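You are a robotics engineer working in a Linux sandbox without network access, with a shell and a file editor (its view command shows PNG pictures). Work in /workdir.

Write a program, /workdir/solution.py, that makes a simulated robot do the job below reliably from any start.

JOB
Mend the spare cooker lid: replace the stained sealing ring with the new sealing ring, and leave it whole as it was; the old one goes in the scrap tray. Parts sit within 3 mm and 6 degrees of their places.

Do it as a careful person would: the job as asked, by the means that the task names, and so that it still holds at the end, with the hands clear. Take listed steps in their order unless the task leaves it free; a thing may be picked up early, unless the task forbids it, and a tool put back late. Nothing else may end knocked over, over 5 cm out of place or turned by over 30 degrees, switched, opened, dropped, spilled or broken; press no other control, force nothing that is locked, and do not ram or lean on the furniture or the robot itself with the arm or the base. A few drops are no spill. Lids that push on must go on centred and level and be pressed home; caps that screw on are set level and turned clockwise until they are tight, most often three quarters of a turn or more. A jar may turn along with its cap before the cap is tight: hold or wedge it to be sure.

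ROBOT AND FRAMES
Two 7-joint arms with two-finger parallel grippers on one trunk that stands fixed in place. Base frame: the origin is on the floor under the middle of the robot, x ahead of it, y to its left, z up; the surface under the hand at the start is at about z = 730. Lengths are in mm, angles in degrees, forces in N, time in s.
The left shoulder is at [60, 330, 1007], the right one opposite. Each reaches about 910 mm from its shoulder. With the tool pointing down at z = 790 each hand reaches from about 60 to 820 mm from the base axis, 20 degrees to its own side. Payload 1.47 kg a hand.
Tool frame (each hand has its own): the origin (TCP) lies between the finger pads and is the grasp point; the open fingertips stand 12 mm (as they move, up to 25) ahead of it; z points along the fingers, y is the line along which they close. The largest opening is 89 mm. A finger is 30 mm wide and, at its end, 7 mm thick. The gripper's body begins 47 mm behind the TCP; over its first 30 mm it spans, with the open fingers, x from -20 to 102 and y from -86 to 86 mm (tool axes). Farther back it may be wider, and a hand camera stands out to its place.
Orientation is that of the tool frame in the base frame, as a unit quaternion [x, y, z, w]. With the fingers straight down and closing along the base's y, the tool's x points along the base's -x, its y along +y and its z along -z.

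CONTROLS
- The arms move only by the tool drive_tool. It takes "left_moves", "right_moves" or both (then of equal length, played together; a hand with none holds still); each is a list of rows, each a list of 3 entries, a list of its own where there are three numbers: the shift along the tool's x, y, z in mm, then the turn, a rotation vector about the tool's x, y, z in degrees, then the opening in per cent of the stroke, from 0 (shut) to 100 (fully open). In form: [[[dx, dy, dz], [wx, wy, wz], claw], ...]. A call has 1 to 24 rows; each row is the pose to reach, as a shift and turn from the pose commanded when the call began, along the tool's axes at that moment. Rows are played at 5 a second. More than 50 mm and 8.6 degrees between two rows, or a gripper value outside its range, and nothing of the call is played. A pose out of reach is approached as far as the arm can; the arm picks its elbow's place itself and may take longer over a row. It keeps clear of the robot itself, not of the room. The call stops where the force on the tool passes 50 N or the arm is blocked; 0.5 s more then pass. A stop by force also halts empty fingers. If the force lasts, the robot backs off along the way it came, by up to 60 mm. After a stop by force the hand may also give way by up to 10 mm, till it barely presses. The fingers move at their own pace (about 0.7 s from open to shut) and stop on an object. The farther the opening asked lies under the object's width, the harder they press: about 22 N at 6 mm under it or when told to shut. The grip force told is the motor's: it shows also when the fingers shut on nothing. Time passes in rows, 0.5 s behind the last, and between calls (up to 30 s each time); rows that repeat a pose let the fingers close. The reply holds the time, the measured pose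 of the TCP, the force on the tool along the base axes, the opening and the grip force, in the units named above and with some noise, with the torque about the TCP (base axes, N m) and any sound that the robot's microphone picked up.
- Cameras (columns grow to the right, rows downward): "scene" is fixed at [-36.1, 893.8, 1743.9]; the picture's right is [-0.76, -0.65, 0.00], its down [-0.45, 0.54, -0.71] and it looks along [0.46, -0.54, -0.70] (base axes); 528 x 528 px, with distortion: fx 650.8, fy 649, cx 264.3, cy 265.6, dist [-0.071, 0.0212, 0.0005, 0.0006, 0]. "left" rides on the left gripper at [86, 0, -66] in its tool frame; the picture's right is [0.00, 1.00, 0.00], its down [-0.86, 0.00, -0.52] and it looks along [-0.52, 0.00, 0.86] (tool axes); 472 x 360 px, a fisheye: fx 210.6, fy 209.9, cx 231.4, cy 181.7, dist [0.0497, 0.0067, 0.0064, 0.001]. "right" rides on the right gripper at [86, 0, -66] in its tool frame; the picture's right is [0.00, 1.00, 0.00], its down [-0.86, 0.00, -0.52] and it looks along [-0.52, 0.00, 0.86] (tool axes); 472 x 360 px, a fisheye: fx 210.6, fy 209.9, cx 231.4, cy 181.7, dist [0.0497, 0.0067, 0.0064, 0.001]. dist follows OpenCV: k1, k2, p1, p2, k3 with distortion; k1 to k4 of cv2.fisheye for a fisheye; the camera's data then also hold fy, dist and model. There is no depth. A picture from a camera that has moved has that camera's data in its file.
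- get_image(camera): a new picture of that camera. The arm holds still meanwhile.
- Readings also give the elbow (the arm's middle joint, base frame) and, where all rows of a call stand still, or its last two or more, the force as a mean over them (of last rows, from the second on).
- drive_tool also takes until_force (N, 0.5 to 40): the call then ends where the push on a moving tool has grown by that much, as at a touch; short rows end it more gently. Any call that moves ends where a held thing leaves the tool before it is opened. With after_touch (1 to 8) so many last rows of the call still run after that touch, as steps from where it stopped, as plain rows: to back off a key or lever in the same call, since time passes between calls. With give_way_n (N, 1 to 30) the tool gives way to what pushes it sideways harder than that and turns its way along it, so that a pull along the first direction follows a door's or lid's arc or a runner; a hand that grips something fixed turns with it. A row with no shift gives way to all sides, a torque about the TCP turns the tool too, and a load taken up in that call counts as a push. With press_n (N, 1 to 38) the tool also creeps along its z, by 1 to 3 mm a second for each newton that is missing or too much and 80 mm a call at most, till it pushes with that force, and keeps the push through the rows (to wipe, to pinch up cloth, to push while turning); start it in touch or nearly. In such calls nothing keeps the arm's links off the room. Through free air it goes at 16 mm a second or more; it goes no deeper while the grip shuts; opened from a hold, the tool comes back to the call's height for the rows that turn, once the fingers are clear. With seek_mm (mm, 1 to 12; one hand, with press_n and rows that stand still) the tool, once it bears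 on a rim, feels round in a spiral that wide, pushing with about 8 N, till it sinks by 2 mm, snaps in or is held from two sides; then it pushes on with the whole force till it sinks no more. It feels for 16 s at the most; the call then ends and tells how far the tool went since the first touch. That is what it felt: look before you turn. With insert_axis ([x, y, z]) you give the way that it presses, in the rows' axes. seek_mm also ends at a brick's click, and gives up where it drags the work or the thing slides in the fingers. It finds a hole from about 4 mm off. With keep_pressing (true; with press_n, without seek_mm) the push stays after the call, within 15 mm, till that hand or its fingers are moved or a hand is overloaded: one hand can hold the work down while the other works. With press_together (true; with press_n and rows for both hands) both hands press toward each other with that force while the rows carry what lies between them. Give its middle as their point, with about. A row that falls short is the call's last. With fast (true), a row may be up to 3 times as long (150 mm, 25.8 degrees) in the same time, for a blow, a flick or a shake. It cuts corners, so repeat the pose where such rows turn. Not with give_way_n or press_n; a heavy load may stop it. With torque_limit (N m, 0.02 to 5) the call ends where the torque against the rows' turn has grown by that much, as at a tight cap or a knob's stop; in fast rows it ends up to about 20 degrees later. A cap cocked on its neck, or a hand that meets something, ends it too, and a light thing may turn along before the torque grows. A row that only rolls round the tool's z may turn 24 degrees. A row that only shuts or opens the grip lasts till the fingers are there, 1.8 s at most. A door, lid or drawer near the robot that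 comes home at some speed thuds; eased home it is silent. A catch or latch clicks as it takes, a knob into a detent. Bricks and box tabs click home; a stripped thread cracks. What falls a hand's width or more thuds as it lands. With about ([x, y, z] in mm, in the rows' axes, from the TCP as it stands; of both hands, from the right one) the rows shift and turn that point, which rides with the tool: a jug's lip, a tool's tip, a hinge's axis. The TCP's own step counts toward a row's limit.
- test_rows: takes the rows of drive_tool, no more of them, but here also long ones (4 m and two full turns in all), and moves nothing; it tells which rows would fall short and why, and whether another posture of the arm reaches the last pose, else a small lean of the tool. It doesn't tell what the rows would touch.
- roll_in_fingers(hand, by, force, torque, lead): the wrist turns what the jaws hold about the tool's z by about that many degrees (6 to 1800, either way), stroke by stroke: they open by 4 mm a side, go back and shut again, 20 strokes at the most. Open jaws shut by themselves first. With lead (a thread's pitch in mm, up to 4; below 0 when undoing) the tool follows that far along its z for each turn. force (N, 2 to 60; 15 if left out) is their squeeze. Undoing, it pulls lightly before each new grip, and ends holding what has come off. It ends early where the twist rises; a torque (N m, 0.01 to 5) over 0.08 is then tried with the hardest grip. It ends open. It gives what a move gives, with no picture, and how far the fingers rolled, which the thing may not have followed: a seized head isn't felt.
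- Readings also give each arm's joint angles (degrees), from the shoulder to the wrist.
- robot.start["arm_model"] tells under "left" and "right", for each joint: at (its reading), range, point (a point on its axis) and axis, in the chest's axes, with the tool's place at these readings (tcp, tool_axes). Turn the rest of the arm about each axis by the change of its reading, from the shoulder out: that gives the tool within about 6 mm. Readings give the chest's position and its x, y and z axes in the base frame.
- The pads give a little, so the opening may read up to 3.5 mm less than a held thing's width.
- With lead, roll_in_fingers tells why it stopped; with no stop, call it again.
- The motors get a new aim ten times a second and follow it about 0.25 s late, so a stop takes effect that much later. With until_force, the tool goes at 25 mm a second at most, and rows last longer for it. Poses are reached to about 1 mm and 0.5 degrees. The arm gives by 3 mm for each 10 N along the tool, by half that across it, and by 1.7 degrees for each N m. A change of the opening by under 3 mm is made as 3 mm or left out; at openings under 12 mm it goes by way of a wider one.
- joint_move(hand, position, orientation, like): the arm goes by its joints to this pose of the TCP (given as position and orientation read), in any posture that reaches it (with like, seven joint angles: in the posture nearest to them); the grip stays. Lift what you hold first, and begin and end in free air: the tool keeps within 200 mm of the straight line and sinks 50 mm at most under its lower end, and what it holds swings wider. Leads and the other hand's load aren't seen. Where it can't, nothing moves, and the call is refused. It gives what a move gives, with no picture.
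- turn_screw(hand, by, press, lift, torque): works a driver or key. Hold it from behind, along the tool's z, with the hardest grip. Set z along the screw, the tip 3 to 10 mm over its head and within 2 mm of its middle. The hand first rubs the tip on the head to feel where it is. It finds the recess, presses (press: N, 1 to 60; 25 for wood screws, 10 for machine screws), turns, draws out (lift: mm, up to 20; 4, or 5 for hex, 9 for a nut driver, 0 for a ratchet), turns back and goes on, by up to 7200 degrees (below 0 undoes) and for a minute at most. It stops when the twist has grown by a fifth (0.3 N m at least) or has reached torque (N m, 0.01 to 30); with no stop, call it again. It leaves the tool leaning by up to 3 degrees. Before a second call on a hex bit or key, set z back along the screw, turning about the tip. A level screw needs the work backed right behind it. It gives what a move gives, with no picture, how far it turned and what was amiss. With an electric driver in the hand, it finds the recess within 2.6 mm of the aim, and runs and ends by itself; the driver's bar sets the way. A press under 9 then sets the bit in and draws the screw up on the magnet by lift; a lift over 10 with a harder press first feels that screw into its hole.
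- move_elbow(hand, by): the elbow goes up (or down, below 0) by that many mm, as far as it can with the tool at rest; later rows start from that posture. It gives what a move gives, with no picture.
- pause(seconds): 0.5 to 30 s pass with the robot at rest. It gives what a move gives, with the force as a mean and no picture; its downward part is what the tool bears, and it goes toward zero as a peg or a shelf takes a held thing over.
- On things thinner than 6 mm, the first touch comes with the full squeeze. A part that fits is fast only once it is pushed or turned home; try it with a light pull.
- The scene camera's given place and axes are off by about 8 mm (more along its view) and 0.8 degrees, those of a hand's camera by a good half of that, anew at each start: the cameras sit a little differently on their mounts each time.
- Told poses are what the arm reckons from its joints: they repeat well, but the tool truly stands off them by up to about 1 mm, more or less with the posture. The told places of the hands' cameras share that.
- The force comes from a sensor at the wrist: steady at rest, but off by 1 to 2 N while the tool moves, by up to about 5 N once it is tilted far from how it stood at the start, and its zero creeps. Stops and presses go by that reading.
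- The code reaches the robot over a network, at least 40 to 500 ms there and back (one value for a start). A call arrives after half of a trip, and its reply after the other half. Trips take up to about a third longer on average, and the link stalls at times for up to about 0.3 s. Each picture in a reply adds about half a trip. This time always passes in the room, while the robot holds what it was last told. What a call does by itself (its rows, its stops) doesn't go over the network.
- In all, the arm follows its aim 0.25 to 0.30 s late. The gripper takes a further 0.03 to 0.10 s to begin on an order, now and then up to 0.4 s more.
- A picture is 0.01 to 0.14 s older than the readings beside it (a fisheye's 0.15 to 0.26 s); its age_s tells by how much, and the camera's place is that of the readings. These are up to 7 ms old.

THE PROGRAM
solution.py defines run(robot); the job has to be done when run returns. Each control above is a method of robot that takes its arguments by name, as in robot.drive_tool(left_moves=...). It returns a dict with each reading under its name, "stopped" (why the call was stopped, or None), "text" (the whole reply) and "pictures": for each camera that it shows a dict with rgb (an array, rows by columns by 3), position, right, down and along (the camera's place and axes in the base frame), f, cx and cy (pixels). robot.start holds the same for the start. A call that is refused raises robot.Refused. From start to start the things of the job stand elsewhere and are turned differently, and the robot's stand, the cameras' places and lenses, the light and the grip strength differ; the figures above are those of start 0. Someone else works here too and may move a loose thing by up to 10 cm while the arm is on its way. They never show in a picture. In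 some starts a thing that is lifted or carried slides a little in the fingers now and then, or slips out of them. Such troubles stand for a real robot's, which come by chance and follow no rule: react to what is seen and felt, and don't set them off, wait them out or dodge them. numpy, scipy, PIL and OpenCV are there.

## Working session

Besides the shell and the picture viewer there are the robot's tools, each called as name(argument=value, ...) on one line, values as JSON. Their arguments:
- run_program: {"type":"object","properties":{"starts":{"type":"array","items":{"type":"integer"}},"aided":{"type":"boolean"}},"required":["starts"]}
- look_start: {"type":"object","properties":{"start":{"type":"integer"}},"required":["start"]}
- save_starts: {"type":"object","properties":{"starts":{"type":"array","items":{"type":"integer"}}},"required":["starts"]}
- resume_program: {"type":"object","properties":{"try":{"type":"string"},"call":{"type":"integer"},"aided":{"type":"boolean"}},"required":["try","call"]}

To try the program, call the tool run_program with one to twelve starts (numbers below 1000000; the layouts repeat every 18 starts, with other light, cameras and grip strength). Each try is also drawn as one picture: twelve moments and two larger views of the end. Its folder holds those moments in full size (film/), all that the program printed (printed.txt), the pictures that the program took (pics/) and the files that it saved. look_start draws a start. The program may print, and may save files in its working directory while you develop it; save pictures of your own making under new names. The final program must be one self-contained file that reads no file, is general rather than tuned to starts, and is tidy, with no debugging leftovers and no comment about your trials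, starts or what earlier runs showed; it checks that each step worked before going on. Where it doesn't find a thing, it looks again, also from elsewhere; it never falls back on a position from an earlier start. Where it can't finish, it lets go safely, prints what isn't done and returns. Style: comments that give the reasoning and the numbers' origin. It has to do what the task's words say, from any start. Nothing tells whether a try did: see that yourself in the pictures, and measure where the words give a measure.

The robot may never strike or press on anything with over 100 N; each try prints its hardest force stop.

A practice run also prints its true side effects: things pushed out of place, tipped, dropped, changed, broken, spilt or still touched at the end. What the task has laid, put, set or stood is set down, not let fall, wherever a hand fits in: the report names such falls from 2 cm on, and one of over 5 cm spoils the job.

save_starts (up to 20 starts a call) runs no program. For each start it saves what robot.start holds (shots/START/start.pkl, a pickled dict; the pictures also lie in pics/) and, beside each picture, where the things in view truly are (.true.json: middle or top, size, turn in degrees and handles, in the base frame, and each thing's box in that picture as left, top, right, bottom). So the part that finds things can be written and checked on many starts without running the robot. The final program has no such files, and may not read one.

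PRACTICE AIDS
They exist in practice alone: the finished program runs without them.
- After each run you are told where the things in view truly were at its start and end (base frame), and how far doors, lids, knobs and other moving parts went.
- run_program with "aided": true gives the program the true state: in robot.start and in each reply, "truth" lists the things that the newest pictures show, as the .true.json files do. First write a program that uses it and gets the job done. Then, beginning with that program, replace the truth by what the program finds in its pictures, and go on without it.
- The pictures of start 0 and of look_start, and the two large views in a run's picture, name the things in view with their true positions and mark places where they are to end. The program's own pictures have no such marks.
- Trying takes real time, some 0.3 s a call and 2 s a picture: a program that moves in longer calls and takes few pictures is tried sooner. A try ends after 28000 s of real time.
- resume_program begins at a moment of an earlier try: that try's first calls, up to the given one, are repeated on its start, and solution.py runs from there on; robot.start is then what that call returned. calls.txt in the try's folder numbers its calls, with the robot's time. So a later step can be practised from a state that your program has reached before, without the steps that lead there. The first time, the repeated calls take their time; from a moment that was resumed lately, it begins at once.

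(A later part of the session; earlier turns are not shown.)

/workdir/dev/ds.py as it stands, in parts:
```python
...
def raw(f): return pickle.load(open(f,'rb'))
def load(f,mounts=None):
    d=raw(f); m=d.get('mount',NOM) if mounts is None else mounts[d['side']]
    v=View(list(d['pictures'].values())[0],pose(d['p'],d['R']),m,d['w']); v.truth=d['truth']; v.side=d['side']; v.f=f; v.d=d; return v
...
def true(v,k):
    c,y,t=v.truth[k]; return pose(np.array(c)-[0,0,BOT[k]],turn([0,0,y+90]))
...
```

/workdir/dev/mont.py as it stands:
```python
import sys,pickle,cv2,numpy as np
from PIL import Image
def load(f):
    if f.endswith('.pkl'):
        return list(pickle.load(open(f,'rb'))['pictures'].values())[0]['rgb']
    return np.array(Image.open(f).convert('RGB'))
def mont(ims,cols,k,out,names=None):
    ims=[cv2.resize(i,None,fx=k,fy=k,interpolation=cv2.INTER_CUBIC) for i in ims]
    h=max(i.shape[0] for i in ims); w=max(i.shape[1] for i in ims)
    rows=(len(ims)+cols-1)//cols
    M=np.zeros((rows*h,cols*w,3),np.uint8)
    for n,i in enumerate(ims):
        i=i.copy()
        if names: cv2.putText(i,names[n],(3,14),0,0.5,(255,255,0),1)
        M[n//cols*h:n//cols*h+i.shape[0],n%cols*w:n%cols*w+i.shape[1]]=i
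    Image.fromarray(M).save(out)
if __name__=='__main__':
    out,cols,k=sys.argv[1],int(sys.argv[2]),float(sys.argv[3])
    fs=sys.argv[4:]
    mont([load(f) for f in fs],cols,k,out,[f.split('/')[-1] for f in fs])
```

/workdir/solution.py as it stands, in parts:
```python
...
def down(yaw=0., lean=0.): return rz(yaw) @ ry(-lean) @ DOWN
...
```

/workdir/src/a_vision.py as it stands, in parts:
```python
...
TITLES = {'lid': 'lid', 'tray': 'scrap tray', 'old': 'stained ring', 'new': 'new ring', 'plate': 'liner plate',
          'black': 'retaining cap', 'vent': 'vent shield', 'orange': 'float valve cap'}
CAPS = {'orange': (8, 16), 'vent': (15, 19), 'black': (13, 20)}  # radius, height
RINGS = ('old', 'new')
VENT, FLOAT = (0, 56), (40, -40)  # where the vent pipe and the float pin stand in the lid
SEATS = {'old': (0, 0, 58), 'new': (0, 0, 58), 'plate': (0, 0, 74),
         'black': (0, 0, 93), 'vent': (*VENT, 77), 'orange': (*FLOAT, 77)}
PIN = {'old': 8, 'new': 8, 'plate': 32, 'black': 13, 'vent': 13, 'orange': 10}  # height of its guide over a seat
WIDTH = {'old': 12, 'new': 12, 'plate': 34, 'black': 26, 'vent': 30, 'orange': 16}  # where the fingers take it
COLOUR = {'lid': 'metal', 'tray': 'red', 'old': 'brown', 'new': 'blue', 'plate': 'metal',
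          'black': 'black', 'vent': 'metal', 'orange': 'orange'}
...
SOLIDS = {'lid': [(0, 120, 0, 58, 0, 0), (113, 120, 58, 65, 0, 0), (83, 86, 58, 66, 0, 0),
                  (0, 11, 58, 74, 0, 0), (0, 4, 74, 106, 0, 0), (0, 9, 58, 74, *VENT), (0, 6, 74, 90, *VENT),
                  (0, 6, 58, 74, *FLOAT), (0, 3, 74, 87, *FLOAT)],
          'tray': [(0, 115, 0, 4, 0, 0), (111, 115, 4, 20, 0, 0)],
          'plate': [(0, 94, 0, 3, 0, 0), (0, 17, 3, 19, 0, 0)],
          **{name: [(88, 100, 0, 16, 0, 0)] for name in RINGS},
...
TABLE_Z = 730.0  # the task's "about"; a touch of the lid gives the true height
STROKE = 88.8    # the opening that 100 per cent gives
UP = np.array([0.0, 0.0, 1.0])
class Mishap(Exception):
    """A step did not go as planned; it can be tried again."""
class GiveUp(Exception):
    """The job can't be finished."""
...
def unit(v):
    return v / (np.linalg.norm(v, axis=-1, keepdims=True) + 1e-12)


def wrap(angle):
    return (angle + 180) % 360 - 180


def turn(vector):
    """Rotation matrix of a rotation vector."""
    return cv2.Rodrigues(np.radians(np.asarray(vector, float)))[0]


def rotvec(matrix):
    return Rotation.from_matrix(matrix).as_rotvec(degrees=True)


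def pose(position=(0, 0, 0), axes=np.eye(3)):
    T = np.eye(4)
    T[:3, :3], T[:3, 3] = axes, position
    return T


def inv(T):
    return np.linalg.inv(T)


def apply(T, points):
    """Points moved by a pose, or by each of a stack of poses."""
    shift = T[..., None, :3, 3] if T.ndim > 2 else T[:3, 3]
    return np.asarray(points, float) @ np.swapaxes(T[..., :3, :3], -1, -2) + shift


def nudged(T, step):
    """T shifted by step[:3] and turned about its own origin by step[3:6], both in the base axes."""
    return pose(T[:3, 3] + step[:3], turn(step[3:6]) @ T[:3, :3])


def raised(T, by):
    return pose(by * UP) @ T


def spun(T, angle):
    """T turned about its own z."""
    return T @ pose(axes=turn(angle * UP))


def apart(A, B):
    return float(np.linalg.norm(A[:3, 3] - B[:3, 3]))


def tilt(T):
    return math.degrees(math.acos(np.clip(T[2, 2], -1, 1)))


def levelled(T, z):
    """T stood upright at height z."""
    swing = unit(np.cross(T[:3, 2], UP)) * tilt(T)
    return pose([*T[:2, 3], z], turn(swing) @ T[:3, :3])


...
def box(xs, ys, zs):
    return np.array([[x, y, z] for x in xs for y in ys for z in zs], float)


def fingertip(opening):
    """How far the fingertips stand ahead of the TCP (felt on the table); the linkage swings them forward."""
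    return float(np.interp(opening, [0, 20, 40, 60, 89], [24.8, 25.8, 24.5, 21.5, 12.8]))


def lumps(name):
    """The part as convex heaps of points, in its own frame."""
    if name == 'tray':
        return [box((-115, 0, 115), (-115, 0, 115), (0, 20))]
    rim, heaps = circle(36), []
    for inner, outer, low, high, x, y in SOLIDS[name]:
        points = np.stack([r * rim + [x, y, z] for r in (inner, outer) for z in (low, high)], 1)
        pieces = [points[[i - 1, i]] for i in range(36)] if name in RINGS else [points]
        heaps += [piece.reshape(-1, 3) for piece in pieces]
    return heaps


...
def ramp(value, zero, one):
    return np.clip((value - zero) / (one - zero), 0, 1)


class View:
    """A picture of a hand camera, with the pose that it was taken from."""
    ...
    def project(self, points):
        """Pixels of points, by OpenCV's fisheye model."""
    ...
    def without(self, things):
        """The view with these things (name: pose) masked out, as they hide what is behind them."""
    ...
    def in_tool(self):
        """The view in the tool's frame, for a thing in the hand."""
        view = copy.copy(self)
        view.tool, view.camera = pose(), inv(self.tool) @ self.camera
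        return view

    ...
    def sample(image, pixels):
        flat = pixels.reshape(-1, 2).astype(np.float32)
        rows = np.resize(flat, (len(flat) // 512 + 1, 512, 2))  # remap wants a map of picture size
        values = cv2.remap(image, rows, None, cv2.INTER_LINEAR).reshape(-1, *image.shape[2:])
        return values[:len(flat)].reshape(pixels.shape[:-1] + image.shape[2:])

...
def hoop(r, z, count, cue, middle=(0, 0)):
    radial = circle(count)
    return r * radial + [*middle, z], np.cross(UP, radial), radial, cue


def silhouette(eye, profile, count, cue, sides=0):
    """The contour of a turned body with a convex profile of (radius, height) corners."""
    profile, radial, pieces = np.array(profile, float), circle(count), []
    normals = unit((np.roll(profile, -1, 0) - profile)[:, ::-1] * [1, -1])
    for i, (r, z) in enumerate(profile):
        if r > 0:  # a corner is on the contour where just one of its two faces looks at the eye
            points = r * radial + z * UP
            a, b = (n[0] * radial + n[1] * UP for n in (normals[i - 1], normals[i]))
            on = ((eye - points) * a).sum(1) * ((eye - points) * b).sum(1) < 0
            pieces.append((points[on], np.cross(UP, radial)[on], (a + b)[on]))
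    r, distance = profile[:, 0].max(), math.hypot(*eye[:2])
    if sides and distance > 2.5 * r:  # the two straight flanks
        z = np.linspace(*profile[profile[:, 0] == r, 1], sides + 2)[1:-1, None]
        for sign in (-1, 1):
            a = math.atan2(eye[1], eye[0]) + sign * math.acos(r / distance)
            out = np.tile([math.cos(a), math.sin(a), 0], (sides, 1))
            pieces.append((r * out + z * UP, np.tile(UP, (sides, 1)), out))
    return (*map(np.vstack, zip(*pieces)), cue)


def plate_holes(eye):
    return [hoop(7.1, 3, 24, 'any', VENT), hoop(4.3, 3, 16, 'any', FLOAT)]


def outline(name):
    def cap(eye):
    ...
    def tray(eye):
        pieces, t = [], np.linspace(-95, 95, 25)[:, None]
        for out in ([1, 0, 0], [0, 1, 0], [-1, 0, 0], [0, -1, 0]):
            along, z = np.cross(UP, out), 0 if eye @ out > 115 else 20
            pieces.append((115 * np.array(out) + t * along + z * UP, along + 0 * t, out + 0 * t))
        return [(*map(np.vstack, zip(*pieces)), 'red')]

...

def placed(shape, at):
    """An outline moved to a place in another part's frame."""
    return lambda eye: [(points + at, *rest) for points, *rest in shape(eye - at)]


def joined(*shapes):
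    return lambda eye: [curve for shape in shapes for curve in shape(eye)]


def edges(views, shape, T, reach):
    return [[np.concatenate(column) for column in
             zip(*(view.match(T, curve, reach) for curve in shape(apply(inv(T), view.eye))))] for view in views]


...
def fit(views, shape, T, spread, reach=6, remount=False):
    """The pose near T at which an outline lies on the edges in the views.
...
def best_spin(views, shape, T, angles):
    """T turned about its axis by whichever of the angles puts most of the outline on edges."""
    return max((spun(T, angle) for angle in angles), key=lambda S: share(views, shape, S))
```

```bash
cd /workdir; python3 - <<'E'
s=open('src/a_vision.py').read()
s=s.replace("along, z = np.cross(UP, out), 0 if eye @ out > 115 else 20\n            pieces.append((115 * np.array(out)","along, z = np.cross(UP, out), 1 if eye @ out > 113.5 else 19\n            pieces.append((113.5 * np.array(out)")
s=s.replace("'tray': [(0, 115, 0, 4, 0, 0), (111, 115, 4, 20, 0, 0)]","'tray': [(0, 114, 0, 4, 0, 0), (110, 114, 4, 20, 0, 0)]").replace("box((-115, 0, 115), (-115, 0, 115), (0, 20))","box((-114, 0, 114), (-114, 0, 114), (0, 20))")
s=s.replace("""        points = np.stack([r * rim + [x, y, z] for r in (inner, outer) for z in (low, high)], 1)
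""","""        radii = np.linspace(inner, outer, 2 + (outer - inner) // 14)  # close enough not to miss a pin
        points = np.stack([r * rim + [x, y, z] for r in radii for z in (low, high)], 1)
""")
s=s.replace('''def placed(shape, at):''','''def ring_top(name):
    """A ring in the lid: the wall and the rim hide its lower edges."""
    return lambda eye: [hoop(94, 16, 120, 'groove'),
                        silhouette(eye, [(88, 0), (100, 0), (100, 16), (88, 16)], 120, COLOUR[name], corners=(2, 3))]


def placed(shape, at):''')
s=s.replace("def silhouette(eye, profile, count, cue, sides=0):","def silhouette(eye, profile, count, cue, sides=0, corners=None):").replace("        if r > 0:  # a corner","        if r > 0 and (corners is None or i in corners):  # a corner")
s=s.replace("lambda eye: [(points + at, *rest) for points, *rest in shape(eye - at)]","lambda eye: [(points + at, *rest) for points, *rest in shape(eye - np.array(at))]")
open('src/a_vision.py','w').write(s)
E
cat > src/b_arm.py <<'E'


# ---------------------------------------------------------------------------------------------------------------
# The arms
# ---------------------------------------------------------------------------------------------------------------
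FLIP = np.diag([1.0, -1.0, -1.0])  # fingers down, the camera's side toward +x


def aimed(heading, lean=0.0):
    """Tool axes with the camera's side toward heading; lean tips the fingers toward that side."""
    return turn(heading * UP) @ turn([0, -lean, 0]) @ FLIP


def backed(T, by):
    return T @ pose([0, 0, -by])


def hand_points(opening):
    """Points on the fingers (thicker behind the tip) and on the front of the body, in the tool's frame."""
    half, tip, xs = opening / 2, fingertip(opening), np.linspace(-15, 15, 5)
    finger = np.vstack([box(xs, (half, half + 7), tip - np.array([0, 6, 12])),
                        box(xs, (half, half + 12), tip - np.array([18, 27])),
                        box(xs[::2], (half, half + 22), tip - np.array([37, 50]))])
    body = np.vstack([box(np.linspace(-20, 102, 7), np.linspace(-86, 86, 9), [-47]),
                      box((-45, 0, 45), (-60, 0, 60), (-100, -160))])
    return np.vstack([finger, finger * [1, -1, 1], body])


class Arm:
    def __init__(self, robot, side):
        self.robot, self.side, self.reading = robot, side, robot.start
        self.sign = 1 if side == 'left' else -1
        self.shoulder = np.array(robot.start['chest position'], float) + [60, 330 * self.sign, 0]
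        self.aim, self.opening, self.heard = self.tool, STROKE, ''
        picture = robot.start['pictures'][side]
        left, _, right = np.linalg.svd(np.array([picture['right'], picture['down'], picture['along']], float).T)
        self.mount = inv(self.tool) @ pose(picture['position'], left @ right)  # the camera in the tool's frame
        self.first_view = View(picture, self.tool, self.mount, self.width)
        # Out of the other arm's way: on its own side, and higher than the other's wrist ever gets.
        self.rest = pose(self.shoulder + [290, 0, 210], aimed(-15 * self.sign))

    @property
    def tool(self):
        quaternion = self.reading[self.side + '_orientation']
        return pose(self.reading[self.side + '_position'], Rotation.from_quat(quaternion).as_matrix())

    @property
    def width(self):
        return self.reading[self.side + '_gripper_width']

    @property
    def force(self):
        return np.array(self.reading[self.side + '_wrist_force'], float)

    def bearing(self, T):
        return np.degrees(np.arctan2(T[..., 1, 3] - self.shoulder[1], T[..., 0, 3] - self.shoulder[0]))

    def twist(self, T):
        """How far the camera's side is turned from straight out: about the last joint's angle."""
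        return wrap(np.degrees(np.arctan2(T[..., 0, 1], -T[..., 1, 1])) - self.bearing(T))

    def stretch(self, T):
        """Distance from shoulder to wrist; by the arm model that is 247 behind the TCP and 76 aside, 649 at most."""
        wrist = T[..., :3, 3] - 247 * T[..., :3, 2] - self.shoulder
        along = (wrist * T[..., :3, 2]).sum(-1)
        return np.hypot(np.sqrt((wrist * wrist).sum(-1) - along ** 2) - 76, along)

    def strain(self, T):
        """Cost of tool poses. Near full stretch or twist the elbow swings out, and a wall may stand there."""
        stretch, twist = self.stretch(T), np.abs(self.twist(T))
        out = np.linalg.norm(T[..., :2, 3] - self.shoulder[:2], axis=-1)
        cost = (twist / 100) ** 2 + 4 * ramp(stretch, 600, 630) ** 2 + 4 * ramp(out, 320, 180) ** 2
        return np.where((stretch > 630) | (twist > 120) | (out < 170), np.inf, cost)

    def line(self, start, end, step):
        """Poses from start to end, step apart at most; the hand turns the way that keeps its twist small."""
        ends = []
        for T in (start, end):
            heading = self.bearing(T) + self.twist(T)
            ends.append(np.array([*T[:3, 3], *rotvec(turn(-heading * UP) @ T[:3, :3] @ FLIP), heading]))
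        change = ends[1] - ends[0]
        degrees = np.linalg.norm(change[3:6]) + abs(change[6])
        count = max(1, math.ceil(np.linalg.norm(change[:3]) / step), math.ceil(degrees / min(7.5, step / 4 + 1)))
        states = [ends[0] + change * (i + 1) / count for i in range(count)]
        return [pose(s[:3], turn(s[6] * UP) @ turn(s[3:6]) @ FLIP) for s in states]

    def call(self, control, **arguments):
        self.reading = getattr(self.robot, control)(**arguments)
        self.heard += ' '.join(line for line in self.reading['text'].splitlines() if line.startswith('heard'))
        return self.reading['stopped']

    def play(self, poses, **options):
        """Drive through poses. Returns why the robot stopped short, or None."""
        for i in range(0, len(poses), 20):
            batch = poses[i:i + 20]
            steps = [inv(self.aim) @ T for T in batch]
            rows = [[s[:3, 3].tolist(), rotvec(s[:3, :3]).tolist(), 100 * self.opening / STROKE] for s in steps]
            stopped = self.call('drive_tool', **{self.side + '_moves': rows}, **options)
            off = np.r_[self.tool[:3, 3] - batch[-1][:3, 3], rotvec(self.tool[:3, :3] @ batch[-1][:3, :3].T)]
            if stopped or 'press_n' in options or 'give_way_n' in options:
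                self.aim = self.tool
            elif np.abs(off).max() > 5:
                self.aim, stopped = self.tool, 'the arm fell short'
            else:  # rows count from the pose last commanded; a part of the reading keeps that reckoning from drifting
                self.aim = nudged(batch[-1], 0.3 * off)
            if stopped:
                return stopped
        return None

    def go(self, *goals, step=20.0):
        """Move through free air, and come to rest."""
        poses = []
        for goal in goals:
            poses += self.line(poses[-1] if poses else self.aim, goal, step)
        stopped = self.play(poses + poses[-1:])
        if stopped:
            raise Mishap(stopped)

    def feel(self, goal, force, step):
        """Move until the push has grown by force. True at a touch. A stop takes 0.25 s: short steps are gentle."""
        return self.play(self.line(self.aim, goal, step), until_force=force) is not None

    def press(self, force, rows=5, **options):
        """Push straight down, however the tool leans."""
        return self.play([self.aim] * rows, press_n=force, insert_axis=(-self.aim[2, :3]).tolist(), **options)

    def jaws(self, opening):
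        self.opening = min(opening, STROKE)
        self.play([self.aim] * 2)

    def look(self):
        return View(self.robot.get_image(camera=self.side)['pictures'][self.side], self.tool, self.mount, self.width)

    def unwind(self):
        """Go to rest by the joints, so that the elbow is up and the last joint in the middle of its range."""
        self.call('joint_move', hand=self.side, position=self.rest[:3, 3].tolist(),
                  orientation=Rotation.from_matrix(self.rest[:3, :3]).as_quat().tolist(),
                  like=[0, -35, 0, 100, 0, 80, 0])
        self.aim = self.tool
E
cat > src/c_bench.py <<'E'


# ---------------------------------------------------------------------------------------------------------------
# What is known about the table and the things on it
# ---------------------------------------------------------------------------------------------------------------
def ground(cell):
    """A grid over all that the arms can reach, as points at height 0."""
    x, y = np.meshgrid(np.arange(120.0, 1000, cell), np.arange(-720.0, 720, cell), indexing='ij')
    return np.stack([x, y, 0 * x], -1)


CELL = 5.0
GROUND = ground(CELL)


def lookup(chart, points):
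    cells = np.round((points[..., :2] - GROUND[0, 0, :2]) / CELL).astype(int)
    return chart[np.clip(cells[..., 0], 0, chart.shape[0] - 1), np.clip(cells[..., 1], 0, chart.shape[1] - 1)]


def room_in(mask):
    """Each cell's distance to the nearest cell outside the mask."""
    return cv2.distanceTransform(mask.astype(np.uint8), cv2.DIST_L2, 5) * CELL


class Bench:
    def __init__(self):
        self.table = TABLE_Z
        self.loose = {}      # name: pose, of the lid and of all that is not on it
        self.seated = {'old', 'plate', 'black', 'vent', 'orange'}
        self.room = np.full(GROUND.shape[:2], 999.0)     # to the table's edge or a foreign thing
        self.headroom = np.full(GROUND.shape[:2], 999.0)  # to what may be tall: the card, a wall, the next table

    def seat(self, name):
        return self.loose['lid'] @ pose(SEATS[name])

    def things(self, but=()):
        known = {**self.loose, **{name: self.seat(name) for name in self.seated if 'lid' in self.loose}}
        return {name: T for name, T in known.items() if name not in but}

    def lid_outline(self):
        """The rim gives the lid's middle; the caps, or else their bare pins, give its turn as well."""
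        shapes = [outline('lid'), placed(outline('orange'), SEATS['orange']) if 'orange' in self.seated else float_ball]
        if 'black' in self.seated:
            shapes.append(placed(outline('black'), SEATS['black']))
        if 'vent' not in self.seated:
            shapes.append(vent_bore)
        return joined(*shapes)

    def distance(self, points, but=()):
        """From each point to the nearest known body; below 0 inside one."""
        nearest = points[..., 2] - self.table
        for name, T in self.things(but).items():
            p = apply(inv(T), points)
            for inner, outer, low, high, x, y in SOLIDS[name]:
                r = np.abs(p[..., :2]).max(-1) if name == 'tray' else np.hypot(p[..., 0] - x, p[..., 1] - y)
                side = np.maximum(inner - r, r - outer) if inner else r - outer
                over = np.maximum(low - p[..., 2], p[..., 2] - high)
                outside = np.hypot(np.maximum(side, 0), np.maximum(over, 0))
                nearest = np.minimum(nearest, outside + np.minimum(np.maximum(side, over), 0))
        return nearest

    def floor(self, point, but=()):
        """Height of the surface that a small thing would lie on there."""
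        heights = self.table + np.arange(120.0, -1, -1)
        inside = self.distance(np.array([[*point[:2], z] for z in heights]), but) <= 0.01
        return heights[inside.argmax()]

    def footprints(self, but=()):
        mask = np.zeros(GROUND.shape[:2], np.uint8)
        for name, T in self.things(but).items():
            cells = (apply(T, np.vstack(lumps(name)))[:, :2] - GROUND[0, 0, :2]) / CELL
            cv2.fillConvexPoly(mask, cv2.convexHull(np.round(cells[:, ::-1]).astype(np.int32)), 1)
        return mask > 0

    def chart(self, views):
        """Map the table: the views vote on each cell, as far as the known things don't hide it."""
        points, bare, other = GROUND + self.table * UP, 0, 0
        for view in views:
            view = view.without(self.things())
            pixels = view.project(points)
            steep = unit(view.eye - points)[..., 2]
            weight = view.sample(view.clear, pixels) * steep ** 2 * (steep > 0.35)
            wood = view.sample(view.like('table'), pixels)
            bare, other = bare + weight * wood, other + weight * (1 - wood)
        speck = np.ones((3, 3), np.uint8)
        top = cv2.morphologyEx(((bare > other) | self.footprints()).astype(np.uint8), cv2.MORPH_OPEN, speck)
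        labels = cv2.connectedComponents(top)[1]
        cells = np.argwhere(labels == lookup(labels, self.loose['lid'][:3, 3]))
        hull = cv2.fillConvexPoly(np.zeros_like(top), cv2.convexHull(cells[:, ::-1].astype(np.int32)), 1) > 0
        # Right beside the known things the votes are mixed by their rims and by the lid's stand.
        foreign = (other > bare) & (room_in(~self.footprints()) > 25)
        foreign = cv2.morphologyEx(foreign.astype(np.uint8), cv2.MORPH_OPEN, speck) > 0
        self.room = room_in(hull & ~foreign)
        self.headroom = room_in(~(foreign & (GROUND[..., 0] > GROUND[hull][:, 0].min() + 40)))

    def free_spot(self, name, arms, taken=()):
        """Where to park a part: near the lid, clear of the rest, and well off the table's edge, as caps can roll."""
        radius = SOLIDS[name][0][1]
        edge, beside = self.room - radius, room_in(~self.footprints(but=[name])) - radius
        for T, other in taken:
            beside = np.minimum(beside, np.linalg.norm(GROUND[..., :2] - T[:2, 3], axis=-1) - other - radius)
        way = np.linalg.norm(GROUND[..., :2] - self.loose['lid'][:2, 3], axis=-1)
        tools = np.tile(pose(axes=FLIP), (*way.shape, 1, 1))
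        tools[..., :3, 3] = GROUND + (self.table + 30) * UP
        strain = np.min([arm.strain(tools) - (arm.twist(tools) / 100) ** 2 for arm in arms], 0)
        # The hand's body stands out by 102 and must pass beside the lid; a finger needs 25 beside a cap.
        wanted = (110, 55, 205) if name in CAPS else (40, 30, 0)
        cost = way / 100 + strain + 2 * ramp(edge, wanted[0], 0) ** 2 + 6 * ramp(beside, wanted[1], 0) ** 2
        cost = np.where((edge > 8) & (beside > 8) & (way > wanted[2]), cost, np.inf)
        if not np.isfinite(cost.min()):
            raise GiveUp(f'there is no room on the table for the {TITLES[name]}')
        return pose(GROUND.reshape(-1, 3)[cost.argmin()] + self.table * UP, self.loose['lid'][:3, :3])

    def guesses(self, name, view, height, count):
        """Places at that height over the table where the view has the part's colour in the part's form."""
        cell, radius = (2.5 if name in CAPS else 6.0), SOLIDS[name][0][1]
        points = ground(cell) + (self.table + height) * UP
        pixels = view.project(points)
        seen = view.sample(view.clear, pixels) * (unit(view.eye - points)[..., 2] > 0.45)
        colour = view.sample(view.like(COLOUR[name]), pixels) * seen
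        span = np.arange(-int((radius + 32) / cell), int((radius + 32) / cell) + 1) * cell
        r = np.hypot(*np.meshgrid(span, span))
        if name in CAPS:
            inside, around = r < 0.8 * radius, (r > radius + 9) & (r < radius + 16)
        elif name in RINGS:
            inside, around = np.abs(r - 94) < 7, np.abs(np.abs(r - 94) - 22) < 7
        else:
            inside, around = r < radius - 4, (r > radius + 10) & (r < radius + 30)
        means = []
        for kernel in (inside, around):
            kernel = (kernel / kernel.sum()).astype(np.float32)
            means.append((cv2.filter2D(colour, -1, kernel), cv2.filter2D(seen.astype(np.float32), -1, kernel)))
        (own, own_seen), (rest, rest_seen) = means
        score = (own / (own_seen + 0.1) - rest / (rest_seen + 0.01)) * (lookup(self.room, points) > 0)
        found = []
        while len(found) < count and score.max() > 0.15:
            found.append(points.reshape(-1, 3)[score.argmax()])
            score[np.linalg.norm(points - found[-1], axis=-1) < max(20, radius / 2)] = 0
        return found
E
cat > src/d_job.py <<'E'


# ---------------------------------------------------------------------------------------------------------------
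# The job
# ---------------------------------------------------------------------------------------------------------------
SURE = {'lid': 0.6, 'tray': 0.55, 'old': 0.45, 'new': 0.5, 'plate': 0.6, 'black': 0.55, 'vent': 0.55, 'orange': 0.55}
FLAT = [5, 5, 0, 0, 0, 0]  # spread of a fit for a round thing that lies on a known level
FREE = [6, 6, 6, 5, 5, 0]  # and for one that may be tilted


def whole_plate(eye):
    return outline('plate')(eye) + plate_holes(eye)


def grips(name):
    """Tool poses that take an upright part from above, in its frame, and what each costs.

    The fingertips' lowest corner stays 4 mm over a cap's underside, 3 mm over the plate's sheet, and 9 mm over a
    ring's underside, which is just above the wall that the ring sits around."""
    low = 4 if name in CAPS else 9.5 if name in RINGS else 6
    top, poses, costs = SOLIDS[name][-1][3], [], []
    for lean in (0, 5, -5) if name in RINGS else (0, 4, 8, 12, 16, 22, -10, -20):
        tip = low + 15 * abs(math.sin(math.radians(lean)))
        for heading in range(0, 360, 10):
            axes = aimed(heading, lean)
            middle = (tip + top) / 2 * UP
            at = middle - axes[:, 2] * (fingertip(WIDTH[name]) - (top - tip) / 2 / -axes[2, 2])
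            for offset in (94, -94) if name in RINGS else (0,):
                poses.append(pose(at + offset * axes[:, 1], axes))
                costs.append(abs(lean) / (4 if name in RINGS else 10))
    return np.array(poses), np.array(costs)


def spins(T):
    """T at every turn about its axis, for a round part; keeping its turn is liked best."""
    return [(spun(T, angle), abs(angle) / 150) for angle in range(-170, 190, 10)]


class Job:
    def __init__(self, robot):
        self.robot, self.bench = robot, Bench()
        self.arms = [Arm(robot, 'left'), Arm(robot, 'right')]
        self.arm = None      # the arm at work; the other one rests
        self.held = None     # name of the part in its hand
        self.hold = None     # and the part's pose in the tool's frame
        self.last_seen = {}  # name: place, to begin a search at
        self.tops = {}       # cap: (tool pose in the lid's frame, height felt) from when it was still clicked on

    # --- Moving about ---------------------------------------------------------------------------------------------
    def use(self, arm):
        if self.arm not in (None, arm):
            self.retire()
        self.arm = arm

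    def retire(self):
        self.travel(self.arm.rest, STROKE)
        self.arm = None

    def arm_for(self, point):
        """The nearer arm; the one at work if it is nearly as near."""
        return min(self.arms, key=lambda a: np.linalg.norm(point[:2] - a.shoulder[:2]) - 60 * (a is self.arm))

    def travel(self, goal, opening=None):
        """Up, across and down, no higher than it takes to pass 9 mm over everything."""
        arm = self.arm
        points = [hand_points(arm.width), hand_points(arm.width if opening is None else opening)]
        if self.held:
            points.append(apply(self.hold, np.vstack(lumps(self.held))))
        for height in max(arm.aim[2, 3], goal[2, 3]) + np.arange(0, 200, 6):
            start, end = (raised(T, height - T[2, 3]) for T in (arm.aim, goal))
            path = np.array([start] + arm.line(start, end, 12))
            if self.bench.distance(apply(path, np.vstack(points)), but=[self.held]).min() > 9:
                break
        step = 20 if self.held else 40
        if opening is not None:
            if height > arm.aim[2, 3] + 1 and opening > arm.opening:
                arm.go(start, step=step)  # the fingers open only once they are clear
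            arm.opening = opening
        if self.held:
            self.carry(start, end, goal, step=step)
        else:
            arm.go(start, end, goal, step=step)

    def carry(self, *goals, step):
        try:
            self.arm.go(*goals, step=step)
        finally:
            self.check_held()

    def check_held(self):
        if self.held and abs(self.arm.width - WIDTH[self.held]) > 5.5:  # the pads give by up to 3.5 mm
            name, self.held = self.held, None
            self.last_seen[name] = (self.arm.tool @ self.hold)[:3, 3]
            raise Mishap('it is not in the hand')

    def peek(self, point, height, twist=0):
        """A picture of a point from that high over it, with the hand leant outward as far as the reach needs."""
        arm = self.arm
        bearing = arm.bearing(pose(point))
        heading, across = bearing + twist, turn(bearing * UP) @ [0, -1, 0]
        for height in height + np.arange(0, 200, 10):
            # The camera looks back by 31 degrees, and the fingers fill the picture's lower part.
            T = pose(point + turn(heading * UP) @ [0.3 * height - 86, 0, height - 66], aimed(heading))
            for lean in range(0, 46, 2):
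                leant = pose(point, turn(lean * across)) @ pose(-point) @ T
                if arm.stretch(leant) < 612:
                    break
            if self.bench.distance(apply(leant, hand_points(STROKE))).min() > 25:
                break
        self.travel(leant, STROKE)
        return arm.look()

    # --- Finding things -------------------------------------------------------------------------------------------
    def shape(self, name):
        return self.bench.lid_outline() if name == 'lid' else whole_plate if name == 'plate' else outline(name)

    def unhidden(self, view, name):
        """The view without the part in the hand and, for a thing beside the lid, without the lid."""
        hiding = {self.held: view.tool @ self.hold} if self.held else {}
        T, lid = self.bench.loose.get(name), self.bench.loose.get('lid')
        if name != 'lid' and T is not None and lid is not None and T[2, 3] < self.bench.table + 10:
            hiding['lid'] = lid
        if name == 'tray' and 'old' in self.bench.loose:
            hiding['old'] = self.bench.loose['old']
        return view.without(hiding)

    def confirm(self, name, view):
        """Refit a thing near where it is thought to be. Returns how far off it was; forgets it if it isn't there."""
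        name = 'lid' if name in self.bench.seated else name
        before, shape, views = self.bench.loose[name], self.shape(name), [self.unhidden(view, name)]
        spread = (FREE if tilt(before) > 0.01 else FLAT)[:5] + [3 * (name in ('lid', 'tray', 'plate'))]
        fits = [fit(views, shape, before, spread, reach) for reach in (4, 12)]
        T = max(fits, key=lambda T: share(views, shape, T))
        if share(views, shape, T) < SURE[name]:
            self.forget(name)
            raise Mishap(f'the {TITLES[name]} is not where it was')
        self.bench.loose[name] = T
        return apart(T, before)

    def forget(self, name):
        self.last_seen[name] = self.bench.loose.pop(name)[:3, 3]

    def turn_lid(self, views, T):
        """Turn the lid's pose to where the orange cap, or its red pin, shows."""
        colour, z = ('orange', 88) if 'orange' in self.bench.seated else ('red', 84)
        angles = np.arange(0, 360, 1.0)
        marks = np.array([apply(spun(T, angle), [*FLOAT, z]) for angle in angles])
        score = sum(v.sample(cv2.GaussianBlur(v.like(colour) * v.clear, (0, 0), 2), v.project(marks)) for v in views)
        return spun(T, angles[score.argmax()])

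    def recognise(self, name, views, guess):
        """Pose of a thing near a guessed place, and the share of its outline that the views bear out."""
        table, shape = self.bench.table, self.shape(name)
        T = pose([*guess[:2], table])
        if name == 'lid':
            T = fit(views, outline('lid'), T, [20, 20, 0, 0, 0, 0], 24)
            fits = [fit(views, shape, self.turn_lid(views, T), [5, 5, 5, 0, 0, 4])]
        elif name == 'tray':
            fits = [fit(views, shape, spun(T, angle), [20, 20, 3, 0, 0, 15], 24) for angle in range(0, 90, 15)]
        else:
            fits = [fit(views, outline(name), T, [20, 20, 4, 0, 0, 0], reach) for reach in (6, 16)]
            if name == 'plate':
                fits = [best_spin(views, plate_holes, T, np.arange(0, 360, 1.0)) for T in fits]
        T = max(fits, key=lambda T: share(views, shape, T))
        return levelled(T, table), share(views, shape, T)

    def spot(self, name, view):
        """Best guesses of a thing's place from one view."""
        top = SOLIDS[name][0][3]
        return self.bench.guesses(name, view, top / 2 if name in CAPS else top, 3)

    def search(self, name):
        """Look for a thing: first where it was last seen, then all over the table."""
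        bench = self.bench
        places = [np.array([x, y, bench.table]) for x in (400, 620) for y in (-330, -110, 110, 330)]
        if name in self.last_seen:
            last = np.array([*self.last_seen[name][:2], bench.table])
            places = [last] + sorted(places, key=lambda p: np.linalg.norm(p - last))
        for place in places:
            self.use(self.arm_for(place))
            for guess in self.spot(name, self.peek(place, 300)):
                self.use(self.arm_for(guess))
                views = [self.peek(guess, 170 if name in CAPS else 250, twist) for twist in (-40, 40)]
                T, sure = self.recognise(name, views, guess)
                if sure >= SURE[name]:
                    bench.loose[name] = T
                    return
        raise GiveUp(f'the {TITLES[name]} is nowhere to be seen')

    def find(self, *names):
        for name in names:
            if name not in self.bench.things():
                self.search(name)

    def inspect_lid(self):
        """A look at the lid from straight above, by the arm at work."""
        view = self.peek(apply(self.bench.loose['lid'], [0, 0, 77]), 165)
        self.confirm('lid', view)
        return view

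    # --- Getting ready --------------------------------------------------------------------------------------------
    def survey(self):
        """Find the lid, measure both cameras' mounts on it, and map the table."""
        bench, first = self.bench, [arm.first_view for arm in self.arms]
        for name in ('lid', 'new', 'tray'):
            seen = [self.recognise(name, [view], guess) for view in first for guess in self.spot(name, view)
                    if guess[0] < 850 and abs(guess[1]) < 520]  # within reach; the next table has lids of its own
            T, sure = max(seen, key=lambda found: found[1], default=(None, 0))
            if sure >= SURE[name]:
                bench.loose[name] = T
        for arm in self.arms:
            arm.unwind()
        self.find('lid')
        main = self.arm_for(bench.loose['lid'][:3, 3])
        views = {arm: self.calibrate(arm) for arm in sorted(self.arms, key=lambda arm: arm is main)}
        # Level views can't tell a higher lid from a lower camera; one touch of the retaining cap settles that.
        bench.table = self.feel_top('black') - SEATS['black'][2] - CAPS['black'][1]
        bench.loose = {name: levelled(T, bench.table) for name, T in bench.loose.items()}
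        for arm in views:
            self.remount(arm, views[arm], 4)
            arm.first_view.camera = arm.first_view.tool @ arm.mount
        self.find('new', 'tray')
        bench.chart(first + [view for arm in views for view in views[arm]])

    def calibrate(self, arm):
        """Pictures of the lid with the hand turned three ways: a camera off its told place shifts with the turn."""
        self.use(arm)
        views = []
        for twist, height in ((0, 230), (90, 165), (0, 150), (-90, 165)):
            views.append(self.peek(apply(self.bench.loose['lid'], [0, 0, 77]), height, twist))
            sure = self.remount(arm, views, 16)
        if sure < SURE['lid']:
            self.forget('lid')
            raise Mishap('the pictures of the lid disagree')
        return views

    def remount(self, arm, views, reach):
        shape = joined(self.bench.lid_outline(), lambda eye: [hoop(94.2, 77, 120, 'metal')])
        for view in views:
            view.camera = view.tool @ arm.mount
        lid = fit(views, shape, self.bench.loose['lid'], [8, 8, 0, 0, 0, 4], reach, remount=True)
        self.bench.loose['lid'], arm.mount = lid, inv(views[0].tool) @ views[0].camera
        return share(views, shape, lid)

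    def feel_top(self, name):
        """Height of a seated cap's top, felt with the shut fingertips."""
        arm, top = self.arm, apply(self.bench.seat(name), [0, 0, CAPS[name][1]])
        for lean in (0, 4, 8, 12, 16, 22):
            axes, tip = aimed(arm.bearing(pose(top)), lean), [-13 if lean else 0, 0, fingertip(0)]  # its lowest edge
            T = pose(top - axes @ tip, axes)
            if arm.stretch(raised(T, 20)) < 620:
                break
        self.travel(raised(T, 14), 0)
        arm.go(raised(T, 6), step=4)
        if not arm.feel(raised(T, -10), 2, 1):
            raise Mishap(f'the {TITLES[name]} is not there to be felt')
        arm.press(3, 3)
        return apply(arm.tool, tip)[2]

    # --- Taking and setting down ----------------------------------------------------------------------------------
    def cramp(self, tools, opening, name):
        """Cost of the open hand's nearness to other things. What it stands over counts only if it is touched."""
        points = apply(tools, hand_points(opening))
        gap, beside = (self.bench.distance(points + lift * UP, but=[name]).min(-1) for lift in (0, 6))
        low = points[..., 2] < self.bench.table + 260  # the card's height
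        tall = np.where(low, lookup(self.bench.headroom, points), 99).min(-1)
        return np.where(gap > 0.3, 5 * ramp(beside, 7, 1) + 3 * ramp(tall, 20, 0), np.inf)

    def plan(self, name, goals):
        """The arm, the grip, the opening and the goal that suit both ends of a move best."""
        holds, costs = grips(name)
        sources = self.bench.things()[name] @ holds
        ends = np.array([T for T, _ in goals])[:, None] @ holds
        openings = WIDTH[name] + np.array([14, 7])
        cramps = np.array([self.cramp(sources, opening, name) for opening in openings]) + [[0], [1.5]]
        costs = costs + cramps.min(0) + np.array([cost for _, cost in goals])[:, None]
        costs = np.array([costs + arm.strain(pose(30 * UP) @ sources) + arm.strain(pose(30 * UP) @ ends)
                          + 0.7 * (arm is not self.arm) for arm in self.arms])
        best = (np.inf, None)
        for index in np.argsort(costs, axis=None)[:600]:
            a, g, h = np.unravel_index(index, costs.shape)
            if costs[a, g, h] >= best[0]:
                break
            total = costs[a, g, h] + self.cramp(ends[g, h], WIDTH[name] + 9, name)
            if total < best[0]:
                best = (total, (self.arms[a], holds[h], openings[cramps[:, h].argmin()], goals[g][0]))
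        if best[1] is None:
            raise GiveUp(f'no hand fits around the {TITLES[name]}')
        return best[1]

    def take(self, name, goals):
        """Grip a part and lift it clear. Returns the goal that the grip was chosen for."""
        bench = self.bench
        for _ in range(5):  # a part that has shifted gets a new plan and another look
            arm, grip, opening, goal = self.plan(name, goals)
            self.use(arm)
            self.travel(backed(bench.things()[name] @ grip, 45 if name == 'plate' or name in RINGS else 32), opening)
            if self.confirm(name, arm.look()) < 4:
                break
        else:
            raise Mishap('it does not lie still')
        T, seated = bench.things()[name], name in bench.seated
        arm.go(backed(T @ grip, 22), step=12)
        arm.feel(T @ grip, 4, 3)
        if apart(arm.tool, T @ grip) > 3:
            arm.go(backed(arm.aim, 35))
            self.forget('lid' if seated else name)
            raise Mishap('the fingers met something on the way down')
        arm.jaws(0)
        self.held, self.hold = name, inv(arm.tool) @ T
        if name in CAPS:
            self.hold[1, 3] = 0  # the jaws centre it
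        if abs(arm.width - WIDTH[name]) > 5.5:
            self.held = None
            arm.jaws(opening)
            arm.go(backed(arm.aim, 35))
            self.forget('lid' if seated else name)
            raise Mishap('the fingers did not close on it')
        if seated and name in CAPS:
            self.unclick(name)
        bench.seated.discard(name)
        bench.loose.pop(name, None)
        self.carry(raised(arm.aim, PIN[name] + 6 if seated else 12), step=4)
        return goal

    def unclick(self, name):
        """Draw a cap off its catch, which lets go at about 5 N; a harder pull would lift the lid."""
        arm, start, rest = self.arm, self.arm.tool, self.arm.force[2]
        arm.go(start, raised(start, 6), step=1)
        if rest - arm.force[2] > 4:
            arm.go(start, step=2)
            self.release()
            raise Mishap('it did not come off')

    def release(self):
        name, self.held = self.held, None
        self.arm.jaws(WIDTH[name] + 9)
        self.arm.go(backed(self.arm.aim, 14), step=5)
        self.arm.go(backed(self.arm.aim, 20))

    def remeasure(self, view):
        """Refit the part in the hand, where it may have slid. False if the picture doesn't bear out its pose."""
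        name, views, shape = self.held, [view.in_tool()], self.shape(self.held)
        if name in CAPS:
            T = max((fit(views, shape, self.hold, [4, 0.2, 0, 0, 0, 0], reach) for reach in (3, 9)),
                    key=lambda T: share(views, shape, T))
            # Seen from this one side, a slide along the fingers looks like one across them.
            if apart(T, self.hold) > 1.8 or share(views, shape, T) < 0.45:
                return False
        else:
            T = max((fit(views, outline(name), self.hold, FREE, reach) for reach in (4, 12, 24)),
                    key=lambda T: share(views, outline(name), T))
            if name == 'plate':
                T = fit(views, shape, best_spin(views, plate_holes, T, sorted(range(-25, 26), key=abs)), [1] * 6, 3)
            if share(views, shape, T) < SURE[name]:
                return False
        self.hold = T
        return True

    def tool_for(self, goal):
        """The tool's pose that brings the held part to the goal."""
        return goal @ inv(self.hold)

    def set_down(self, goal, holder=None):
        """Lower the held part till it stands, let go, and see that it lies there."""
        name, arm, bench = self.held, self.arm, self.bench
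        self.travel(raised(self.tool_for(goal), 34 if holder else 16))
        if name not in CAPS:
            view = arm.look()
            self.remeasure(view)
            if holder:
                before = bench.loose[holder]
                self.confirm(holder, view)
                goal = bench.loose[holder] @ inv(before) @ goal
            self.carry(raised(self.tool_for(goal), 24 if holder else 12), step=8)
        touched = arm.feel(raised(self.tool_for(goal), -12), 2, 1.5)
        self.check_held()
        height = arm.tool[2, 3] - self.tool_for(goal)[2, 3]
        if not touched or height > 9:
            self.carry(raised(arm.aim, 20), step=8)
            raise Mishap('it did not come to stand on the level')
        bench.loose[name] = levelled(arm.tool @ self.hold, goal[2, 3])
        self.release()
        self.confirm(name, arm.look())

    def parking(self, name):
        """Goals on the table; while the plate is still on the lid, the best place is kept for it."""
        bench, arms = self.bench, [self.arm_for(self.bench.loose['lid'][:3, 3])]
        kept = [(bench.free_spot('plate', arms), 94)] if name != 'plate' and 'plate' in bench.seated else []
        return spins(bench.free_spot(name, arms, kept))

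    def put_aside(self):
        """Stand the part in the hand on the table, so that it can be taken anew."""
        goals = self.parking(self.held)
        tools = np.array([self.tool_for(T) for T, _ in goals])
        costs = self.arm.strain(tools) + self.cramp(tools, WIDTH[self.held] + 9, self.held) + [c for _, c in goals]
        self.set_down(goals[costs.argmin()][0])

    # --- The steps ------------------------------------------------------------------------------------------------
    def take_off(self, name):
        if name in CAPS and name in self.bench.seated and name not in self.tops:
            self.tops[name] = self.feel_top(name)
        if name in self.bench.seated or self.bench.loose[name][2, 3] > self.bench.table + 1:
            self.set_down(self.take(name, self.parking(name)))

    def scrap(self, name):
        self.find('tray')
        self.set_down(self.take(name, spins(raised(self.bench.loose['tray'], 4))), holder='tray')

    def put_on(self, name):
        """Bring a part over its seat, look at both in one picture, and feel it down."""
        bench = self.bench
        goals = [(bench.seat(name), 0)] if name == 'plate' else spins(bench.seat(name))
        if name not in CAPS:  # a big part hides the lid once it is held over it
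            self.use(self.plan(name, goals)[0])
            self.inspect_lid()
            goals = [(bench.seat(name), 0)] if name == 'plate' else spins(bench.seat(name))
        place = inv(bench.loose['lid']) @ self.take(name, goals)
        arm = self.arm
        if not self.remeasure(arm.look()):
            raise Mishap('it sits askew in the hand')
        self.travel(raised(self.tool_for(bench.loose['lid'] @ place), PIN[name] + (10 if name == 'plate' else 22)))
        view = arm.look()
        if not self.remeasure(view):
            raise Mishap('it has slid in the hand')
        if name == 'plate':
            self.check_lid(view)
        else:
            self.confirm('lid', view)
        home = self.tool_for(bench.loose['lid'] @ place)
        self.carry(raised(home, PIN[name] + 8), raised(home, PIN[name] + 4), step=6)
        arm.feel(raised(home, -5), 2, 1.2)
        if arm.tool[2, 3] - home[2, 3] > 4 and name not in RINGS:
            arm.press(7, 2, seek_mm=4)
        self.check_held()
        if arm.tool[2, 3] - home[2, 3] > 4:
            self.carry(raised(arm.aim, home[2, 3] + PIN[name] + 12 - arm.aim[2, 3]), step=4)
            raise Mishap('it did not go down on its seat')
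        arm.heard = ''
        if name in CAPS:
            arm.press(16, give_way_n=1.5)
        self.release()
        bench.seated.add(name)
        if name in CAPS:
            print(name, 'top', round(self.feel_top(name) - self.tops[name], 2), arm.heard)
        else:
            self.check_seated(name)

    def check_lid(self, view):
        if share([self.unhidden(view, 'lid')], outline('lid'), self.bench.loose['lid'], least=0) < 0:
            raise Mishap('the lid has moved')

    def check_seated(self, name):
        view, seat = self.inspect_lid(), self.bench.seat(name)
        shape = ring_top(name) if name in RINGS else lambda eye: [hoop(94.2, 3, 120, 'metal')]
        T = fit([view], shape, seat, [3, 3, 3, 2, 2, 0])
        print(name, 'seated', (T[:3, 3] - seat[:3, 3]).round(1), round(tilt(T), 1), round(share([view], shape, T), 2))

    def persist(self, step, name=None):
        """Do a step; after a mishap, free the hand, find what is missing and begin it anew."""
        for _ in range(7):
            try:
                if self.held:
                    self.put_aside()
                if name:
                    self.find('lid', name)
                return step(name) if name else step()
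            except Mishap as mishap:
                print(f'{TITLES.get(name, "survey")}: {mishap}')
        raise GiveUp(f'the {TITLES.get(name, "survey")} kept going wrong')

    def do(self):
        self.persist(self.survey)
        for name in ('orange', 'vent', 'black', 'plate'):
            self.persist(self.take_off, name)
        self.persist(self.scrap, 'old')
        for name in ('new', 'plate', 'black', 'vent', 'orange'):
            self.persist(self.put_on, name)
        self.inspect_lid()
        self.retire()


def run(robot):
    job = Job(robot)
    try:
        job.do()
    except GiveUp as reason:
        print('Not done:', reason)
E
cat > dev/tail.py <<'E'


# ======================= development harness (not part of the final program) =======================
import pickle as _pk, sys as _sys, time as _tm
_SH={'new sealing ring':'new','liner plate':'plate','liner retaining cap':'black','vent shield':'vent','float valve cap':'orange','stained sealing ring':'old','spare cooker lid':'lid','scrap':'tray'}
_T={}; _N=[0]; _J=[None]; _HOOK=[]
def _say(*a): print(*a,file=open('log.txt','a'))
def _upd(g):
    ch=[]
    for t in g.get('truth',[]):
        if t['name'] in _SH:
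            k=_SH[t['name']]; v=(list(t.get('centre',t.get('top'))),t['yaw'],t.get('tilt',0))
            if _T.get(k)!=v: ch.append(f"{k}:{','.join(str(int(x)) for x in v[0])}/{int(v[1])}/{v[2]}")
            _T[k]=v
    return ' '.join(ch)
def _who():
    f=_sys._getframe(2); n=[]
    while f:
        if f.f_code.co_name not in ('call','_call','_look','play','go','persist','do','run','_run','<module>','<listcomp>','<dictcomp>','carry','w') and 'self' in f.f_locals and isinstance(f.f_locals['self'],(Job,Arm)): n.append(f.f_code.co_name)
        f=f.f_back
    return n
def _f(a,d=1): return ','.join(f'{x:.{d}f}' for x in np.ravel(a))
_oc=Arm.call
def _call(s,control,**kw):
    r=_oc(s,control,**kw); _N[0]+=1; l=s.reading
    extra=[x for x in l['text'].split('\n') if not x.startswith(('left_','right_','chest','clock','left joints','right joints','stopped'))]
    j=l[s.side+'_joint angles']
    _say(f"{_N[0]} {l['clock']:.0f}s {s.side[0]} {'<'.join(_who()[:2])} p={_f(s.tool[:3,3])} f={_f(s.force)} w={s.width} t={tilt(s.tool@pose(axes=FLIP)):.0f} j7={j[6]:.0f} ey={l[s.side+'_elbow'][1]:.0f} {(r or '').split(';')[0].replace('the force on the tool changed by as much as was asked','TOUCH').replace('stopped in ','')} {' '.join(extra)} {_upd(l)}"+(f' J={j}' if control=='joint_move' else ''))
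    return r
Arm.call=_call
def _look(s):
    g=s.robot.get_image(camera=s.side); _N[0]+=1; w=_who(); J=_J[0]
    _say(_N[0],'pic','<'.join(w[:3]),_upd(g),g.get('text','') if 'heard' in g.get('text','') else '')
    _pk.dump(dict(pictures=g['pictures'],truth=dict(_T),p=s.tool[:3,3],R=s.tool[:3,:3],w=s.width,side=s.side,mount=s.mount,things=J.bench.things(),held=J.held,hold=J.hold,seated=set(J.bench.seated),table=J.bench.table),open(f"{_N[0]:03d}_{'_'.join(w[:2])}.pkl",'wb'))
    return View(g['pictures'][s.side],s.tool,s.mount,s.width)
Arm.look=_look
_BOT={'lid':57,'orange':8,'vent':9.7,'black':10,'plate':10,'new':8,'old':8,'tray':4}
def _err(k,T):
    if k not in _T: return _f(T[:3,3])
    return f"err={_f(apply(T,[0,0,_BOT[k]])-_T[k][0])} dyaw={wrap(math.degrees(math.atan2(T[1,0],T[0,0]))-90-_T[k][1]):.1f} tilt={tilt(T):.1f}/{_T[k][2]}"
_osh=share; _Q=[0]
def share(*a,**k):
    _Q[0]=_osh(*a,**k); return _Q[0]
def _wrap(cls,name,after):
    o=getattr(cls,name)
    def w(s,*a,**k):
        try: r=o(s,*a,**k)
        except Mishap as e: _say('   !',name,a[:1] if a and isinstance(a[0],str) else '',e,f'q={_Q[0]:.2f}'); raise
        after(s,r,*a); return r
    setattr(cls,name,w)
def _c(s,r,k,*a): k='lid' if k in s.bench.seated else k; _say('   confirm',k,f'moved={r:.1f} q={_Q[0]:.2f}',_err(k,s.bench.loose[k]))
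_wrap(Job,'confirm',_c)
_wrap(Job,'remeasure',lambda s,r,*a:_say('   hold',s.held,r,f'q={_Q[0]:.2f}',_f(s.hold[:3,3]),_err(s.held,s.arm.tool@s.hold)))
_wrap(Job,'remount',lambda s,r,arm,*a:_say('   mount',f'q={r:.2f}',_f(arm.mount[:3,3]),_err('lid',s.bench.loose['lid'])))
_wrap(Job,'recognise',lambda s,r,k,*a:_say('   recognise',k,f'q={r[1]:.2f}',_err(k,r[0])))
_wrap(Job,'feel_top',lambda s,r,k:_say('   top',k,f'{r:.2f}'))
_wrap(Job,'plan',lambda s,r,k,*a:_say('   plan',k,r[0].side,f'twist={r[0].twist(s.bench.things()[k]@r[1]):.0f}>{r[0].twist(r[3]@r[1]):.0f} lean={tilt(r[1]@pose(axes=FLIP)):.0f} open={r[2]} to={_f(r[3][:3,3],0)}'))
_wrap(Bench,'chart',lambda s,r,*a:_pk.dump((s.room,s.headroom,s.things()),open('chart.bin','wb')))
_oi=Job.__init__
def _init(s,robot): _J[0]=s; _upd(robot.start); _oi(s,robot)
Job.__init__=_init
_print=print
def print(*a,**k):
    _print(*a,**k)
    if 'file' not in k: _say('>>',*a)
E
cat > dev/build.sh <<'E'
#!/bin/bash
cd /workdir
cat src/*.py > solution.py
for f in "$@"; do cat dev/$f.py >> solution.py; done
python3 -c "import ast;ast.parse(open('solution.py').read())" && wc -l solution.py
E
chmod +x dev/build.sh; dev/build.sh tail
cat > dev/t10.py <<'E'
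exec(open('dev/ds.py').read())
import json
class R: pass
for s in range(18):
    r=R(); r.start=raw(f'shots/{s}/start.pkl'); j=Job(r); t=time.time()
    tr={}
    for f in glob.glob(f'shots/{s}/pics/*.true.json'):
        for x in json.load(open(f)): tr[x['name']]=x
    line=[s]
    for name,tn in (('lid','spare cooker lid'),('new','new sealing ring'),('tray','scrap')):
        seen=[j.recognise(name,[v],g) for v in [a.first_view for a in j.arms] for g in j.spot(name,v) if g[0]<850 and abs(g[1])<520]
        T,q=max(seen,key=lambda f:f[1],default=(pose(),0)); x=tr[tn]
        line+=[name,(T[:2,3]-x.get('centre',x.get('top'))[:2]).round(0),round(wrap(np.degrees(np.arctan2(T[1,0],T[0,0]))-90-x['yaw'])) if name!='new' else '',[round(f[1],2) for f in seen]]
    print(*line,round(time.time()-t,1))
E
python3 dev/t10.py
```

```text
1269 solution.pyTraceback (most recent call last):
  File "/workdir/dev/t10.py", line 8, in <module>
    for x in json.load(open(f)): tr[x['name']]=x
                                    ~^^^^^^^^
TypeError: string indices must be integers, not 'str'
```

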